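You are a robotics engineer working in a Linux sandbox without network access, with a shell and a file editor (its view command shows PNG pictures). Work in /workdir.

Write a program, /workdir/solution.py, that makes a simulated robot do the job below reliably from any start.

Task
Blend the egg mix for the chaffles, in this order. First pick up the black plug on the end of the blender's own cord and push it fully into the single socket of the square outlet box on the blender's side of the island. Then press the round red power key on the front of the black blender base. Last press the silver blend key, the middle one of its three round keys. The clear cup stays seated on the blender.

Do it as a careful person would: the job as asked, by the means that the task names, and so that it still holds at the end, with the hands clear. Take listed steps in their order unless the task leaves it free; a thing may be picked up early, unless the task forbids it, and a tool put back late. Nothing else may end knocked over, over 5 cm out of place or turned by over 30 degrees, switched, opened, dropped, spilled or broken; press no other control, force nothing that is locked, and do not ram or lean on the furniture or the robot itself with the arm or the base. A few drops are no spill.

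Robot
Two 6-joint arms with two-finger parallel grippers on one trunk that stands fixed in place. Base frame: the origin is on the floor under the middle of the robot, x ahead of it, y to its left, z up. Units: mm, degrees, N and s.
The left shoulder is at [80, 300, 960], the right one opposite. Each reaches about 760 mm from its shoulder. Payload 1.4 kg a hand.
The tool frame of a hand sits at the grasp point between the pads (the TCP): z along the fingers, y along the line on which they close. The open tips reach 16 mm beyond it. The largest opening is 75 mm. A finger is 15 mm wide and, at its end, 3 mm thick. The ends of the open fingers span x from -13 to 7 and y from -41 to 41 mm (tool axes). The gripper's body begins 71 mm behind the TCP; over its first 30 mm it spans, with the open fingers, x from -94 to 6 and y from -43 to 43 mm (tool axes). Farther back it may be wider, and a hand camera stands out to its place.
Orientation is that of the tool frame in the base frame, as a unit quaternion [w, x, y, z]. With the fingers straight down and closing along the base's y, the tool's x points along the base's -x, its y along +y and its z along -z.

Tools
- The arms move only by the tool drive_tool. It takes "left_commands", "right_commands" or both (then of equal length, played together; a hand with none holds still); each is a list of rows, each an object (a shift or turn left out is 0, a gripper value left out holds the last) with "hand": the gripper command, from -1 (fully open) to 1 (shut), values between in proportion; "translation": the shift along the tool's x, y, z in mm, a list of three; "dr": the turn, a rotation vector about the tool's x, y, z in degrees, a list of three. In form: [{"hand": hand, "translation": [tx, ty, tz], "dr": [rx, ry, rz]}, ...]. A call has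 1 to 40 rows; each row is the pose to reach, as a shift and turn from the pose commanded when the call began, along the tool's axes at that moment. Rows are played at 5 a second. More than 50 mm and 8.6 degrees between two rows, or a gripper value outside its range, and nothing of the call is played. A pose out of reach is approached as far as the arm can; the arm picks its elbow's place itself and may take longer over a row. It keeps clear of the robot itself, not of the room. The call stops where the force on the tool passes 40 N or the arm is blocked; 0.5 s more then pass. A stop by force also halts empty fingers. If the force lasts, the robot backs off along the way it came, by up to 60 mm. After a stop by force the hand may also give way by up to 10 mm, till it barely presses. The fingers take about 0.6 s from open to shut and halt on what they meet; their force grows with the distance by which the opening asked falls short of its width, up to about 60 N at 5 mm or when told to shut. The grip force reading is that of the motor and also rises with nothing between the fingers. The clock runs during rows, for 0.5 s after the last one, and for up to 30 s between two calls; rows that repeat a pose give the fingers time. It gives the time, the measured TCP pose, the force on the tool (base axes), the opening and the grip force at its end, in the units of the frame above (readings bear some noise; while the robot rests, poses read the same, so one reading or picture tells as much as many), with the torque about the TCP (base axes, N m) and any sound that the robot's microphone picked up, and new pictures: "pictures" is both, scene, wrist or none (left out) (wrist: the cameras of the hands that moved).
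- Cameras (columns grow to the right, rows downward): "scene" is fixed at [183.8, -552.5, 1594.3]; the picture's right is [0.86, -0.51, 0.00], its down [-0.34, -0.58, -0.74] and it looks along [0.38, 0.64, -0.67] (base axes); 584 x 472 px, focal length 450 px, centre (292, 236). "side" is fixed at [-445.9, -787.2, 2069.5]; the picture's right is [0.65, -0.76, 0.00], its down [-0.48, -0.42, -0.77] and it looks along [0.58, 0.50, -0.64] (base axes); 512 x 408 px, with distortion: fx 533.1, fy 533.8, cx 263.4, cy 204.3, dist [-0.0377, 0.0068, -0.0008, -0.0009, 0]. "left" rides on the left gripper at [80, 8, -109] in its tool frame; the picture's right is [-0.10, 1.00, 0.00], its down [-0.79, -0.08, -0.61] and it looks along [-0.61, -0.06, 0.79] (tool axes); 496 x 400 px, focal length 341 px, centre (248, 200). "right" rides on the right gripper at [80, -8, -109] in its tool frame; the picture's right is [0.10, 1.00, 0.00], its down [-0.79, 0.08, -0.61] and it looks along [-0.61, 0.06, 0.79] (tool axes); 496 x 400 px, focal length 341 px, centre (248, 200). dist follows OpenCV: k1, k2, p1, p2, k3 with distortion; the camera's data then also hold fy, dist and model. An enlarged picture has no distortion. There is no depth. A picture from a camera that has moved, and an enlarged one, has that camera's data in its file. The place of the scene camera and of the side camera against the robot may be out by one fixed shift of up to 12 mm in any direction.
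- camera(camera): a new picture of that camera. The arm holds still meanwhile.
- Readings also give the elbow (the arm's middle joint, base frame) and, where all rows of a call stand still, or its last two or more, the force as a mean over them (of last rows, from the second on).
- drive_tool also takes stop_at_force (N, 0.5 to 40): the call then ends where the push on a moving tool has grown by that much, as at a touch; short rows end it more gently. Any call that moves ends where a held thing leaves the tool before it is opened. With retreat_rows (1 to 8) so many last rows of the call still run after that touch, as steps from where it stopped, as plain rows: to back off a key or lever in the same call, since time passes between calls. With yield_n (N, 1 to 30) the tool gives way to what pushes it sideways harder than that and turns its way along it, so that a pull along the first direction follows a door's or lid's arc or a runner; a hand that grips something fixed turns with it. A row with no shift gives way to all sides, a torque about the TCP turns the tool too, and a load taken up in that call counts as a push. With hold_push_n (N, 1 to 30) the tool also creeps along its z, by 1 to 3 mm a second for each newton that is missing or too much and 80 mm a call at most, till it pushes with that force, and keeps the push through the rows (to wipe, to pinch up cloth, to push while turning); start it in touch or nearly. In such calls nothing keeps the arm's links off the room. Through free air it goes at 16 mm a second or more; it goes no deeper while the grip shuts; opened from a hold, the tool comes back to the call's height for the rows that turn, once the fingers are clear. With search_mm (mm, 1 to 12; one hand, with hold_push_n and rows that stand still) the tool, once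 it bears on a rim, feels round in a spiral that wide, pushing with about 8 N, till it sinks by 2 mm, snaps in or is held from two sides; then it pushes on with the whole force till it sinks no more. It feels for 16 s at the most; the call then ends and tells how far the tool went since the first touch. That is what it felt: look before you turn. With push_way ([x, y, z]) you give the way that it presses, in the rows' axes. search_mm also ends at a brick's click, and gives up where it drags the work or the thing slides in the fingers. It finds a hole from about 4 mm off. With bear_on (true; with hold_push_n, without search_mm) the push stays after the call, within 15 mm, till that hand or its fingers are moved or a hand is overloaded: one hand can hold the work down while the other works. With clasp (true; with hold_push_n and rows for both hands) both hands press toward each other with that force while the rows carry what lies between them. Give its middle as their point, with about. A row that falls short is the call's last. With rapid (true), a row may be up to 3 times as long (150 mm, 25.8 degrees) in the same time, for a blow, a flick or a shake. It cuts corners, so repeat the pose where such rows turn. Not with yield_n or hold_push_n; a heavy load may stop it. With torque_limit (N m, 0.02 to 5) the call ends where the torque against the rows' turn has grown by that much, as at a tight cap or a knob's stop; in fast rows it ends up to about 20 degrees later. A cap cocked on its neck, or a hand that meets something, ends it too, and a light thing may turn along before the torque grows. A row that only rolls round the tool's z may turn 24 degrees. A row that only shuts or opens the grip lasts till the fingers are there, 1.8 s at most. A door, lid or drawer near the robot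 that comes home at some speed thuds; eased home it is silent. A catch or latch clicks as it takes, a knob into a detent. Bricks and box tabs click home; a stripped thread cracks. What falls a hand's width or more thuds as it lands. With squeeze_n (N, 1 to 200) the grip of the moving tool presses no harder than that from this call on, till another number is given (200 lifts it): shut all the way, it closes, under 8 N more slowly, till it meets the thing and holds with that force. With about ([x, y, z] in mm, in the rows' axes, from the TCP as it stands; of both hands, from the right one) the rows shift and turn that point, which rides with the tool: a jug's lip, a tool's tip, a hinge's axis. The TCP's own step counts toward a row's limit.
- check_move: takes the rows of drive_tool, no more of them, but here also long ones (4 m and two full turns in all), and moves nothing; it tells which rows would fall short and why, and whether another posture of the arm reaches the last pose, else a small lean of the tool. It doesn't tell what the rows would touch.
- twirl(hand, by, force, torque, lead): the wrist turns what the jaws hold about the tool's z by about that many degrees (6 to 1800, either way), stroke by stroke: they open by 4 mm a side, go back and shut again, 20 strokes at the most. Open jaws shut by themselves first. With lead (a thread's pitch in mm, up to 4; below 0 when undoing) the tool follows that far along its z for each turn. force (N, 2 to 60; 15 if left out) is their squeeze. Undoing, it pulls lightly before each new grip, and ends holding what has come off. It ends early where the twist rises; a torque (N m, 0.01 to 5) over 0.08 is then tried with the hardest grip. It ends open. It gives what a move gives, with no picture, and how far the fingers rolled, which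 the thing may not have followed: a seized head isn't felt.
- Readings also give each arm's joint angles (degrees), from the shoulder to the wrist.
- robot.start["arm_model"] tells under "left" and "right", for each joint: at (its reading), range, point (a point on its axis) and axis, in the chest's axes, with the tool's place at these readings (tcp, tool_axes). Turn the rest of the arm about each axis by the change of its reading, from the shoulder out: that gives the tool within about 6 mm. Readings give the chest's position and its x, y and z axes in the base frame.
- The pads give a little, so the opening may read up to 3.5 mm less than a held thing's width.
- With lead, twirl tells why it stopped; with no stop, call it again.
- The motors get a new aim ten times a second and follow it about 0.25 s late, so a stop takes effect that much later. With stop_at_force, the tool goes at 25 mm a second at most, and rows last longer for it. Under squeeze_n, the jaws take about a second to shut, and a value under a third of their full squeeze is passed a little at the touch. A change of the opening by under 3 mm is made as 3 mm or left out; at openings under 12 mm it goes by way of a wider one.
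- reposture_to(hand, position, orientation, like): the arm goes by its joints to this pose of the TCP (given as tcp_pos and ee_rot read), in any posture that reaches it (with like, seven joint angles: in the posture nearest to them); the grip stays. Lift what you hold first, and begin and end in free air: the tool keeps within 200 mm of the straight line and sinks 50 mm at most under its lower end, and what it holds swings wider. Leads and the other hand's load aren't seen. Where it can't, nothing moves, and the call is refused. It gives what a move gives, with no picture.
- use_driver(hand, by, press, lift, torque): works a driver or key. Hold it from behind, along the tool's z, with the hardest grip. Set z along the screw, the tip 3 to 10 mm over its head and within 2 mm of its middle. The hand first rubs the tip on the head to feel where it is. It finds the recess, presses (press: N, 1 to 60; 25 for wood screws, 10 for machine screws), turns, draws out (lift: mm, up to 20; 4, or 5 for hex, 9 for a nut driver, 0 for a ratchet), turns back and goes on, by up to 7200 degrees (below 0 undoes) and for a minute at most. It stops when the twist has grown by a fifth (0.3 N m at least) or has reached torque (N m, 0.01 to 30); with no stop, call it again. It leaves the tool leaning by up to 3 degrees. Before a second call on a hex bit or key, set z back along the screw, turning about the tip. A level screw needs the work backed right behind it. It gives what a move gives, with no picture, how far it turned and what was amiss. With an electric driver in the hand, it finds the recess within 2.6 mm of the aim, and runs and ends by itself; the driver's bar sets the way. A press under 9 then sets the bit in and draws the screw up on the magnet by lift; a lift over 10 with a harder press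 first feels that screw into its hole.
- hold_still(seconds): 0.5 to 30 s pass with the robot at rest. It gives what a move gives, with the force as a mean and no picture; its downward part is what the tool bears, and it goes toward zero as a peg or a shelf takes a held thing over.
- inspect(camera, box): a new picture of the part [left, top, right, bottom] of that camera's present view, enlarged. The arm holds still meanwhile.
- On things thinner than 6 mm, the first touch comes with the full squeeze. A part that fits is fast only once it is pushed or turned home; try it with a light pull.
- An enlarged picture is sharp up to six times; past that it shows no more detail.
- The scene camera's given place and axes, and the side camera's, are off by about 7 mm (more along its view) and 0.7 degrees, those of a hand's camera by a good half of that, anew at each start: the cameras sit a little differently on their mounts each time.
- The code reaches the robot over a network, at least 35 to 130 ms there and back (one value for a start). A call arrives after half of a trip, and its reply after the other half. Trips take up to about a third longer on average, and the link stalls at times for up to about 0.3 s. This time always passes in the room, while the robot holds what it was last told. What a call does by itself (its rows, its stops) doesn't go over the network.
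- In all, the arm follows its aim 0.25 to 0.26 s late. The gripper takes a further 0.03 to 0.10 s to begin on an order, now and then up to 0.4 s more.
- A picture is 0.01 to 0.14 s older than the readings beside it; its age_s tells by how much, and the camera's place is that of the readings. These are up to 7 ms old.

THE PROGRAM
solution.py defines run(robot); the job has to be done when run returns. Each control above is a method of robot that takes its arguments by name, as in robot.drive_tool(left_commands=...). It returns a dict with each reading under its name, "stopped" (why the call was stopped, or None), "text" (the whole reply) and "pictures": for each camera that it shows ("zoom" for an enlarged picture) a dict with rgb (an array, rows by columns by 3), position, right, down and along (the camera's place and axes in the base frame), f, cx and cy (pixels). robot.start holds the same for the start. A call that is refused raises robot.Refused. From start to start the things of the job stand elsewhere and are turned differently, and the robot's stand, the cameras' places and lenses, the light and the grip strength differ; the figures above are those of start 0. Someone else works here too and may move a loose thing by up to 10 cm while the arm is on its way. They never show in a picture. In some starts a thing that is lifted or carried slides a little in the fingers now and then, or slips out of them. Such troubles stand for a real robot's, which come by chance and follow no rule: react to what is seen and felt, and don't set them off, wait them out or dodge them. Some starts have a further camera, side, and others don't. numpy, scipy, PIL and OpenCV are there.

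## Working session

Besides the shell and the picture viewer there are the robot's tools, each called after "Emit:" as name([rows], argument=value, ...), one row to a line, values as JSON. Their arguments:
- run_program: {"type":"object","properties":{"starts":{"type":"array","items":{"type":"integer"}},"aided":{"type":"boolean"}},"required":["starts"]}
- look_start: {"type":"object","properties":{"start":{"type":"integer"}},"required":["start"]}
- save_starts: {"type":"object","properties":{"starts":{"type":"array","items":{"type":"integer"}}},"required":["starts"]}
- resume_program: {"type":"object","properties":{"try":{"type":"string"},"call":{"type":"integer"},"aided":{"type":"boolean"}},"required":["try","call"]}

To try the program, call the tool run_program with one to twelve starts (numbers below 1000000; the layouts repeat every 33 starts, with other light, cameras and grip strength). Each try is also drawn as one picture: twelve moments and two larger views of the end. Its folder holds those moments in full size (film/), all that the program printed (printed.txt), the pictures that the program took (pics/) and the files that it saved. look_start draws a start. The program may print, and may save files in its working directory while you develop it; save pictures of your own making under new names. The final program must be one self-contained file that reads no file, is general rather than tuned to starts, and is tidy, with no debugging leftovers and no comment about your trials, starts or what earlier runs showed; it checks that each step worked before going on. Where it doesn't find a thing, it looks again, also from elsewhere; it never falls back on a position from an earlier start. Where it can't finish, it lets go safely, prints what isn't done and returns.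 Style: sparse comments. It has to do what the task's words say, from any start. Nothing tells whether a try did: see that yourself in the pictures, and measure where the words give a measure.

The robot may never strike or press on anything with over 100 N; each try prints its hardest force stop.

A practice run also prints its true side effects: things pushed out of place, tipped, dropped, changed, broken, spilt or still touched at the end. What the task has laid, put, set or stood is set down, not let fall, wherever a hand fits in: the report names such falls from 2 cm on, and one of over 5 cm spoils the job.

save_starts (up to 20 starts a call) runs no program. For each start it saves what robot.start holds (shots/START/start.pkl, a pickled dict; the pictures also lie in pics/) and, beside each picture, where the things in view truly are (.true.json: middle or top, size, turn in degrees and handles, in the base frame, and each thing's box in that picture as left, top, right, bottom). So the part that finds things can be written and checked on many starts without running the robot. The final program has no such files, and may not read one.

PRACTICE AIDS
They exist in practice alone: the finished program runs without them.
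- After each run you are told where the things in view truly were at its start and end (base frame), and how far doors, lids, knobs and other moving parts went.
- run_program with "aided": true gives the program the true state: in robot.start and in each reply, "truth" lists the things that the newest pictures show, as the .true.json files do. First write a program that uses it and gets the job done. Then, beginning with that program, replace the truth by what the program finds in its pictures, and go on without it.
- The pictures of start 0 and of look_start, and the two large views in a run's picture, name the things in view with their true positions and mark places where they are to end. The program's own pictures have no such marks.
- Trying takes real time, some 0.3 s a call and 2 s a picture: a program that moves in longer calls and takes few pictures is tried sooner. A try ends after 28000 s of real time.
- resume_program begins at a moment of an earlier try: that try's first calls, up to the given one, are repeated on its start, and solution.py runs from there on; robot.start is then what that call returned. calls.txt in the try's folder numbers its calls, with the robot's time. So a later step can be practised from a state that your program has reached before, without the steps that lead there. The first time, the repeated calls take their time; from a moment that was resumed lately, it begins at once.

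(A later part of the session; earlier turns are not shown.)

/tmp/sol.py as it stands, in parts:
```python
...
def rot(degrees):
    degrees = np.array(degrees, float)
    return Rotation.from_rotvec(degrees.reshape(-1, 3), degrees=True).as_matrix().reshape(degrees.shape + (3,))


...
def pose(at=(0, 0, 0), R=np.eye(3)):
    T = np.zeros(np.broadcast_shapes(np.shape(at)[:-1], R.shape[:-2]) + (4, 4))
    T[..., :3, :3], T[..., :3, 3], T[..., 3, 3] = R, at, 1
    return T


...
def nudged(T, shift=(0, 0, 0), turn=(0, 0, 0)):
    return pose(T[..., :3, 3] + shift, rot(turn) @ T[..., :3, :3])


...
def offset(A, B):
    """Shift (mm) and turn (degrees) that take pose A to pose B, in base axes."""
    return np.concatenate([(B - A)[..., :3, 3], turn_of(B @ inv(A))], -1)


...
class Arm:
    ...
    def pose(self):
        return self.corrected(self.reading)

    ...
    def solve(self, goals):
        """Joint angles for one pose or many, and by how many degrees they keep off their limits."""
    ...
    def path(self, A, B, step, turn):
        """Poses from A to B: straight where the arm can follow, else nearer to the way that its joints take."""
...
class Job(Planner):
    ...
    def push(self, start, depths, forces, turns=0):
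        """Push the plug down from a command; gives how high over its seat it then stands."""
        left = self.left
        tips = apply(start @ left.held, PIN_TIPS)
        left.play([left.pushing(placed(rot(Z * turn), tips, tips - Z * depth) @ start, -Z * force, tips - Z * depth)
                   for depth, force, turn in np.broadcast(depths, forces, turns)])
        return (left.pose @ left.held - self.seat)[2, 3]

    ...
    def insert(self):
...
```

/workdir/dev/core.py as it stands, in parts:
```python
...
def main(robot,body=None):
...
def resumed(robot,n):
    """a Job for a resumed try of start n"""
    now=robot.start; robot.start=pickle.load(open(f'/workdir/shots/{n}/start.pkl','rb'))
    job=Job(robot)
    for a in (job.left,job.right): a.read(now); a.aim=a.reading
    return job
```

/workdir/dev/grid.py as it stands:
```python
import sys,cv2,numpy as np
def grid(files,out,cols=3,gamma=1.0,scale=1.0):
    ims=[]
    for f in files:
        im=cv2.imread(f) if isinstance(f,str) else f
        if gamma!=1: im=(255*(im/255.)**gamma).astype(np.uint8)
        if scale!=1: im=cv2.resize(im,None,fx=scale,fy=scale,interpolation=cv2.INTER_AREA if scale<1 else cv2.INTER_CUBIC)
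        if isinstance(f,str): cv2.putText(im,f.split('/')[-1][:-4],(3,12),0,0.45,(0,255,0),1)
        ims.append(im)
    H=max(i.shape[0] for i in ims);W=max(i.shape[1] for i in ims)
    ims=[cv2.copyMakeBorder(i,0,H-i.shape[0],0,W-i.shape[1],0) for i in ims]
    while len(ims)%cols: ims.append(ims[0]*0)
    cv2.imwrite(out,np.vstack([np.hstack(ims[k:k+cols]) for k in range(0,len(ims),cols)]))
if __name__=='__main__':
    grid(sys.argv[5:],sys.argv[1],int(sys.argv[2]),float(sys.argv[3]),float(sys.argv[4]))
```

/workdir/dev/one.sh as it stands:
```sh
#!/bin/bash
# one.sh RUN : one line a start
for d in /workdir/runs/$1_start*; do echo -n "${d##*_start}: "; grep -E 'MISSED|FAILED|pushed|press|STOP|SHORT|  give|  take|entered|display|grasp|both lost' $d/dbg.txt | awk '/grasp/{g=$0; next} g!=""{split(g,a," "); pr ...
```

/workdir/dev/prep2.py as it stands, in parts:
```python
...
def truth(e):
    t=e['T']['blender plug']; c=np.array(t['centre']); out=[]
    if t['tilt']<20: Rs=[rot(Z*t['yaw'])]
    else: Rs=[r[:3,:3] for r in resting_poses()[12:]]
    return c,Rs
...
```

```bash
cd /workdir; cp dev/solution_v2_built.py solution.py; r=$(ls runs | tail -1 | cut -c1-3); dev/one.sh $r | cut -c1-500
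```

```text
363: G(9@59) give take give take e e P29:snap:-0.1 k9R k9R k9RUN 
364: G(30@19) give F40 [MISSED the plug slipped out of the fingers] G(30@19) give take give take e P29:snap:0.08 k9R k9RUN 
376: G(20@18) give take give take e s SHORTl:plug_in P29:4.0: s P33:4.12: s SHORTl:plug_in P37:nan: s SHORTl:plug_in P40:3.78: [MISSED the plug did not go home] lost lost lost lost lost lost lost lost [MISSED the plug cannot be lined up with the socket] give [MISSED the plug went out of sight] give [MISSED the plug is held out of reach] give give take e e e s SHORTl:plug_in P29:6.21: s SHORTl:plug_in P33:4.79: s SHORTl:plug_in P37:4.37: s SHORTl:plug_in P40:4.45: [MISSED the plug did not go home
378: G(9@59) give take e P29:snap:-0.21 k9R k9RUN 
380: G(30@18) [MISSED the plug gives way before the fingers] G(9@59) give take e s P29:snap:0.03 k9R k9RUN 
381: G(20@19) give take e s P29:snap:0.0 k9R k9R k9RUN 
383: G(9@59) give give take give take e s P29:snap:0.07 k9R k9R k9RUN 
391: G(20@18) give take e s P29:snap:nan k9R k9R k9R k10RUN 
409: G(9@59) give take give take e s SHORTl:plug_in P29:snap:0.26 k9R k9RUN 
411: G(9@59) give SHORTr:give SHORTr:plug_in take e P29:snap:-0.6 k9R k9RUN 
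413: G(9@59) give take e s P29:snap:-0.35 k9R k9R k9RUN 
424: G(20@18) give take e F40 P29:snap:-0.21 k9R k9RUN 
```

```bash
cd /workdir; grep -n -E "STOP|SHORT|pushed|entered|both out|MISSED|held|LAG" runs/052_start376/dbg.txt | sed -n 7,48p | cut -c1-420; grep -h -E "STOP|SHORT" runs/052_start409/dbg.txt runs/046_start310/dbg.txt runs/052_start364/dbg.txt | cut -c1-420
```

```text
63:   held [  0.1  -1.4 -11.8] -154.67 [-1.  0.  0.] twist 25.77
66:   held [  0.1  -1.1 -12.1] -154.76 [-1.  0.  0.] twist -20.81
77:   held [ 3.3  0.4 18.3] 66.83 [ 0.  1. -0.] twist -28.26
88:195s  entered rel [ 0.8 -1.7 11.5] yaw -0.8 lean [-0.6  0.5] | true [-0.7  0.7 12.5] 134.0 2
89:STOP left stopped in row 14 (left hand): the arm was blocked; the commanded pose is now the measured one
90:SHORT left insert plug_in [ 0.   1.3 -1.3  0.   0.2  0.1] [-12.   49.1  48.   39.5  42.4 -38.1] [28, 28, 28] ["rm can: row 1 (row 1: the arm can't take that pose from this posture; short by 0.0 mm and 3.0 degrees)"]
92:200s #42 both out 0.72 4.0 rel [-0.2  0.   8.6] yaw 0.0 lean [-1.2 -0. ] | true [-0.7  0.7  4.5] 135.0 1
93:pushed 29  4.0
94:STOP left stopped in row 12 (left hand): the arm was blocked; the commanded pose is now the measured one
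96:211s #44 both out 0.70 4.1 rel [-0.1 -0.   8.4] yaw 0.6 lean [-1.  -0.2] | true [-1.4 -0.   4.5] 135.0 1
97:pushed 33  4.12
98:LAG left [ 0.7 -8.5 30.3 -1.1 -3.4 -1.3] [-11.8  49.4  49.2  38.4  43.4 -38.6]
99:LAG left [ 3.2 -6.5 30.  -0.9 -4.  -1.2] [-11.7  49.3  49.2  39.3  43.3 -38.6]
100:STOP left stopped in row 12 (left hand): the arm was blocked (hand on something outside); the commanded pose is now the measured one
101:SHORT left insert plug_in [ 0.9  2.5 -2.5  0.3 -0.4  0.4] [-12.   49.3  49.4  39.3  42.5 -39. ] [31, 31, 31] ["rm can: row 1 (row 1: the arm can't take that pose from this posture; short by 0.0 mm and 3.0 degrees)"]
103:221s #46 both out 0.62 nan rel [-0.1 -0.1  6.5] yaw -0.2 lean [-1.8 -0.5] | true [-1.4 -0.   3.5] 135.0 2
105:221s #48 both out 0.62 nan rel [-0.1 -0.8 10.1] yaw 2.0 lean [-0.4  0.6] | true [-1.4 -0.   3.5] 135.0 2
106:pushed 37  nan
107:STOP left stopped in row 12 (left hand): the arm was blocked; the commanded pose is now the measured one
108:SHORT left insert plug_in [ 0.1  2.1 -1.5 -0.1  0.   0.1] [-12.4  47.7  51.4  36.9  41.4 -37.7] [31, 31, 31] ["rm can: row 1 (row 1: the arm can't take that pose from this posture; short by 0.0 mm and 3.0 degrees)"]
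110:232s #50 both out 0.68 3.8 rel [-0.4 -0.   7.7] yaw 0.7 lean [-1.2 -0.1] | true [-1.4 -0.   3.5] 135.0 2
112:232s #52 both out 0.68 3.8 rel [0.1 0.2 8.9] yaw 0.0 lean [-0.6 -1.7] | true [-1.4 -0.   3.5] 135.0 2
113:pushed 40  3.78
114:LAG left [-5.6 -9.3 51.1 -1.3 -1.3 -0.3] [-11.3  51.5  40.8  46.5  45.  -39.7]
115:LAG left [ 0.1 -5.3 31.4 -1.  -0.6  0. ] [-11.5  45.1  41.9  49.1  42.7 -38.6]
118:MISSED the plug did not go home
126:LAG left [ 1.6 -4.6 25.6  0.1 -0.1  0.4] [-11.9  37.3  69.6  16.9  45.  -34.7]
142:LAG left [ 5.4 -4.1 24.   0.4 -0.9 -0.3] [ -7.1  28.9  73.7  18.9  57.8 -34. ]
145:MISSED the plug cannot be lined up with the socket
147:LAG left [-0.4 -8.7 24.2 -1.2 -0.1 -1. ] [ 9.6 39.1 65.7 29.8 34.9 88.5]
152:MISSED the plug went out of sight
159:MISSED the plug is held out of reach
161:LAG left [ 1.6 -7.1 26.3 -0.3 -0.2  0.4] [12.  40.9 52.6 35.3 59.3 97.4]
162:LAG left [-1.7 -8.  31.6 -0.2 -0.7 -0.2] [12.5 40.7 52.7 35.4 60.2 98.8]
163:LAG left [-1.8 -8.  36.1 -0.5 -1.7 -0.6] [12.7 40.4 52.5 36.6 60.3 98.7]
166:   held [-6.6  0.  29.1] 119.02 [-0.  1.  0.] twist -86.08
168:LAG left [ 1.5 -3.3 26.6 -0.  -0.8  0. ] [ 8.9 38.7 67.  24.1 55.1 95.9]
170:   held [-6.7  0.1 29. ] 119.07 [-0.  1.  0.] twist -90.06
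180:LAG left [-0.5 -5.2 24.2 -0.1 -0.4 -0.2] [-0.9 25.  75.9 36.1 49.9 88. ]
182:   held [  0.1  -1.4 -13.7] -155.83 [-1.  0. -0.] twist -89.66
185:   held [  0.1  -0.9 -14. ] -155.65 [-1.  0. -0.] twist -22.42
190:LAG left [ 2.2 -7.8 23.6  0.1 -0.2  0.2] [ 8.3 44.9 51.2 48.1 35.5 88.6]
STOP left stopped in row 15 (left hand): the arm was blocked; the commanded pose is now the measured one
SHORT left insert plug_in [ 0.1  1.3 -1.6  0.   0.1 -0. ] [-11.4  47.7  51.2  36.7  44.1 -37.9] [31, 31, 31] ["rm can: row 1 (row 1: the arm can't take that pose from this posture; short by 0.0 mm and 3.0 degrees)"]
STOP left stopped in row 14 (left hand): the arm was blocked; the commanded pose is now the measured one
SHORT left insert plug_in [-0.2  0.1 -1.8  0.  -0.2  0. ] [-11.9  46.5  53.8  34.7  43.4 -36.8] [35, 35, 35] ["rm can: row 1 (row 1: the arm can't take that pose from this posture; short by 0.0 mm and 3.0 degrees)"]
STOP left stopped in row 4 (left hand): the held thing left the tool; the commanded pose is now the measured one
```

Emit:
save_starts(starts=[376])

```text
shots/376: start.pkl, pics/000_scene.true.json, pics/000_right.true.json, pics/000_left.true.json, pics/000_side.true.json
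```

```bash
cd /workdir; awk '$2>186 && $2<213' runs/052_start376/calls.txt | tr '\n' ';'; echo; grep -h "STOP left" runs/04[3-6]_*/dbg.txt runs/05[12]_*/dbg.txt | sed 's/; the commanded.*//; s/(the readings.*//' | sort | uniq -c | sort -rn | head -20; grep -h "pushed" runs/04[3-6]_*/dbg.txt runs/05[12]_*/dbg.txt | awk '{print $2, ($3=="snap"?"snap":"no")}' | sort | uniq -c; cat dev/x1.py | head -30
```

```text
113 186.8 s drive_tool;114 186.9 s inspect;115 187.0 s inspect;116 189.3 s drive_tool;117 189.3 s inspect;118 189.5 s inspect;119 191.8 s drive_tool;120 191.8 s inspect;121 191.9 s inspect;122 195.2 s drive_tool;123 198.5 s drive_tool;124 200.2 s drive_tool;125 200.3 s inspect;126 201.6 s drive_tool;127 203.1 s drive_tool;128 204.3 s drive_tool;129 205.6 s drive_tool;130 208.5 s drive_tool;131 211.1 s drive_tool;132 211.1 s inspect;133 212.4 s drive_tool;
     13 STOP left stopped in row 14 (left hand): the arm was blocked
      9 STOP left stopped in row 15 (left hand): the arm was blocked
      6 STOP left stopped in row 12 (left hand): the arm was blocked
      3 STOP left stopped in row 13 (left hand): the force on the tool passed its limit at 40 N 
      2 STOP left stopped in row 8 (left hand): the arm was blocked
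      2 STOP left stopped in row 12 (left hand): the force on the tool passed its limit at 40 N 
      2 STOP left stopped in row 11 (left hand): the arm was blocked
      1 STOP left stopped in row 4 (left hand): the held thing left the tool
      1 STOP left stopped in row 12 (left hand): the arm was blocked (hand on something outside)
      1 STOP left stopped in row 11 (left hand): the force on the tool passed its limit at 40 N 
      3 29 no
     56 29 snap
      3 33 no
      2 37 no
      1 37 snap
      2 40 no
from core import *
import core
from grid import grid
IMS=[]
def shot(job,tag):
    r=job.robot; L=job.left; p=(L.pose@L.held)[:3,3]
    for cam in ('scene',):
        v=View(r.start0['pictures'][cam]); u=v.project((p+job.blender[:3,3]+Z*60+Y*150)/2); h=v.size*0.21
        u=np.clip(u,h,v.size-h)
        im=r.inspect(camera=cam,box=[int(x) for x in np.r_[u-h,u+h].round()])['pictures']['zoom']['rgb']
        im=cv2.resize((255*(im[:,:,::-1]/255.)**.6).astype(np.uint8),(308,248),interpolation=cv2.INTER_AREA); cv2.putText(im,tag,(2,12),0,.45,(0,255,255),1); IMS.append(im)
    im=r.camera(camera='left')['pictures']['left']['rgb']
    IMS.append(cv2.resize((255*(im[::-1,::-1,::-1]/255.)**.6).astype(np.uint8),(308,248),interpolation=cv2.INTER_AREA))
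    grid(IMS,'x.png',6); print(tag,desc(L.pose),p.round(),L.joints.round(),L.width)
def setup(robot,n=15,az=90,sl=64):
    job=resumed(robot,n); robot.start0=robot.start
    s=np.array(json.load(open(f'/workdir/shots/{n}/pics/000_scene.true.json'))and[t for t in (lambda j:j if isinstance(j,list) else j['things'])(json.load(open(f'/workdir/shots/{n}/pics/000_scene.true.json'))) if t['name']=='socket'][0]['centre'],float)
    job.socket=pose([s[0],s[1],959],rot(Z*-45)); job.blender=pose([s[0]+115,s[1]-352,914],rot(Z*-41))
    job.left.held=inv(placed(pointing(az,sl),PAD,WAIST)); job.errors=np.zeros(6),np.zeros(6)
    return job
def body(robot):
    job=setup(robot); left=job.left
    seated=job.seat@inv(left.held)
    halfway=nudged(seated,job.blender[:3,:3]@[120,-50,0])
    shot(job,'start')
    left.move(left.raised(left.pose,WORKTOP+215),step=30); shot(job,'up')
    left.move(left.raised(halfway,WORKTOP+225),step=30); shot(job,'half')
    left.move(left.raised(seated,WORKTOP+180),step=30); shot(job,'over')
    left.move(nudged(seated,Z*70),step=30); shot(job,'70')
    T=left.raised(seated,WORKTOP+200)
```

```bash
cd /workdir; cat > dev/x3.py <<'E'
from core import *
import core
def body(robot):
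    jobs=open('/workdir/dev/queue.txt').read().split(); open('/workdir/dev/queue.txt','w').write(' '.join(jobs[1:]))
    name,N=jobs[0].split(':')
    job=resumed(robot,int(N)); left=job.left
    last={}
    f0=robot.r.drive_tool
    def true(tag):
        robot.camera(camera='right'); t=robot.truth['blender plug']; print(name,tag,t['centre'],t['yaw'],t['tilt'],left.reading[:3,3].round(1),flush=True); return t
    rd=left.read
    def read(r): last.update(r); rd(r)
    left.read=read
    def show(tag): print(tag,'F',last['left_wrist_force'],'lag',offset(left.reading,left.aim).round(),'dq',(left.solve(left.aim)[0]-left.joints).round(),'z',left.reading[2,3],last['stopped'],last.get('heard'),flush=True)
    t=true('start')
    plug=pose(np.array(t['centre'])-Z*14.5,rot(Z*t['yaw'])); left.held=inv(left.pose)@plug
    job.socket=pose([*t['centre'][:2],959],rot(Z*-45)); job.blender=pose([t['centre'][0]+115,t['centre'][1]-352,914],rot(Z*-41))
    start=nudged(left.command,-Z*7)
    exec(open('/workdir/dev/exp.py').read(),{**globals(),**locals()})
    true('end')
def run(robot): core.main(robot,body)
E
cat > dev/exp.py <<'E'
if name=='steps':
    f=3
    for g in (10,16,20,23,26,29,32,35,38,41):
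        job.push(start,0,np.r_[f:g:2.01,g]); f=g; show(g)
        if last['stopped'] or last.get('heard'): break
E
echo "steps:376" > dev/queue.txt; cat > solution.py <<'E'
import sys; sys.path.insert(0,'/workdir/dev')
from x3 import run
E
```

```text
(no output)
```

Emit:
resume_program(try="052_start376", call=122, aided=true)

```text
start 376: the program ran to its end; ended at 199 s after 4 calls; force stops 0; side effects: blender plug is still touched; picture: runs/054_start376/film.png
truly, at the start (base frame, mm): blender plug middle [669.0, 80.0, 947.0], turned -31.0 degrees; socket middle [660.0, 313.0, 948.0], turned 135.0 degrees; power key middle [691.0, -86.0, 1016.0], slid to -0.0 (shut 0.0, open 2.0); blend key middle [718.0, -110.0, 1016.0], slid to -0.0 (shut 0.0, open 2.0); blender cord middle [685.0, 137.0, 936.0]; pulse key middle [745.0, -134.0, 1016.0], slid to -0.0 (shut 0.0, open 2.0); measuring jug middle [783.0, 387.0, 986.0], turned 135.0 degrees
truly, at the end (base frame, mm): blender plug middle [660.0, 314.0, 980.0], turned 135.0 degrees; socket middle [660.0, 313.0, 948.0], turned 135.0 degrees; power key middle [691.0, -86.0, 1016.0], slid to -0.0 (shut 0.0, open 2.0); blend key middle [718.0, -110.0, 1016.0], slid to -0.0 (shut 0.0, open 2.0); measuring jug middle [783.0, 387.0, 986.0], turned 135.0 degrees; blender cord middle [746.0, 190.0, 956.0]; blender lid middle [792.0, -25.0, 1107.0], turned 139.0 degrees; blender base middle [775.0, -38.0, 1020.0], turned 139.0 degrees; pulse key middle [745.0, -134.0, 1016.0], slid to -0.0 (shut 0.0, open 2.0); blender cup middle [792.0, -25.0, 1195.0], turned 139.0 degrees
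truly, parts that move: power key slides from 0 (shut) to 2 (open) mm: -0 at the start, -0 to -0 on the way, -0 at the end; blend key slides from 0 (shut) to 2 (open) mm: -0 at the start, -0 to -0 on the way, -0 at the end; pulse key slides from 0 (shut) to 2 (open) mm: -0 at the start, -0 to -0 on the way, -0 at the end
steps start [660.0, 314.0, 986.0] 134.0 2 [655.3 318.6 995.6]
10 F [4.4, 1.3, 14.0] lag [-28.   2. -71.   1.  14.   2.] dq [ 0.  4.  2.  8.  4. -0.] z 986.2 None None
16 F [-0.6, -0.8, 1.4] lag [ 0.  0.  0.  0. -0.  0.] dq [ 0.  0. -0.  0.  0.  0.] z 990.8 stopped in row 4 (left hand): the arm was blocked; the commanded pose is now the measured one None
steps end [660.0, 314.0, 980.0] 135.0 2 [655.4 320.4 990.8]
```

```bash
cd /workdir; cat > dev/exp.py <<'E'
if name=='peak':
    for g in (20,25,29,33,37,41):
        job.push(start,0,np.linspace(4,g,int(g/4.5)+1)); show(g)
        if last.get('heard'): break
        job.push(start,0,np.linspace(g if not last['stopped'] else 2,1,6)); print('   back',last['stopped'],last.get('heard'),left.reading[2,3]); true(g)
E
echo "peak:376" > dev/queue.txt
```

```text
(no output)
```

Emit:
resume_program(try="052_start376", call=122, aided=true)

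```text
start 376: the program ran to its end; ended at 202 s after 6 calls; force stops 0; side effects: blender plug is still touched; picture: runs/055_start376/film.png
truly, at the start (base frame, mm): blender plug middle [669.0, 80.0, 947.0], turned -31.0 degrees; socket middle [660.0, 313.0, 948.0], turned 135.0 degrees; power key middle [691.0, -86.0, 1016.0], slid to -0.0 (shut 0.0, open 2.0); blend key middle [718.0, -110.0, 1016.0], slid to -0.0 (shut 0.0, open 2.0); blender cord middle [685.0, 137.0, 936.0]; pulse key middle [745.0, -134.0, 1016.0], slid to -0.0 (shut 0.0, open 2.0); measuring jug middle [783.0, 387.0, 986.0], turned 135.0 degrees
truly, at the end (base frame, mm): blender plug middle [660.0, 314.0, 974.0], turned 135.0 degrees; socket middle [660.0, 313.0, 948.0], turned 135.0 degrees; power key middle [691.0, -86.0, 1016.0], slid to -0.0 (shut 0.0, open 2.0); blend key middle [718.0, -110.0, 1016.0], slid to -0.0 (shut 0.0, open 2.0); measuring jug middle [783.0, 387.0, 986.0], turned 135.0 degrees; blender cord middle [747.0, 189.0, 953.0]; blender lid middle [792.0, -25.0, 1107.0], turned 139.0 degrees; blender base middle [775.0, -38.0, 1020.0], turned 139.0 degrees; pulse key middle [745.0, -134.0, 1016.0], slid to -0.0 (shut 0.0, open 2.0); blender cup middle [792.0, -25.0, 1195.0], turned 139.0 degrees
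truly, parts that move: power key slides from 0 (shut) to 2 (open) mm: -0 at the start, -0 to -0 on the way, -0 at the end; blend key slides from 0 (shut) to 2 (open) mm: -0 at the start, -0 to -0 on the way, -0 at the end; pulse key slides from 0 (shut) to 2 (open) mm: -0 at the start, -0 to -0 on the way, -0 at the end
peak start [660.0, 314.0, 986.0] 134.0 2 [655.3 318.6 995.6]
20 F [-5.7, -2.1, 0.2] lag [ 0.  0.  0. -0.  0. -0.] dq [ 0.  0. -0.  0.  0. -0.] z 988.9 stopped in row 5 (left hand): the arm was blocked; the commanded pose is now the measured one None
   back None None 988.6
peak 20 [660.0, 314.0, 979.0] 134.0 1 [655.7 319.8 988.6]
25 F [-10.8, -4.8, -2.8] lag [ 0.  0.  0.  0. -0.  0.] dq [-0.  0. -0.  0. -0. -0.] z 984.1 stopped in row 6 (left hand): the arm was blocked; the commanded pose is now the measured one snap
peak end [660.0, 314.0, 974.0] 135.0 1 [655.4 320.5 984.1]
```

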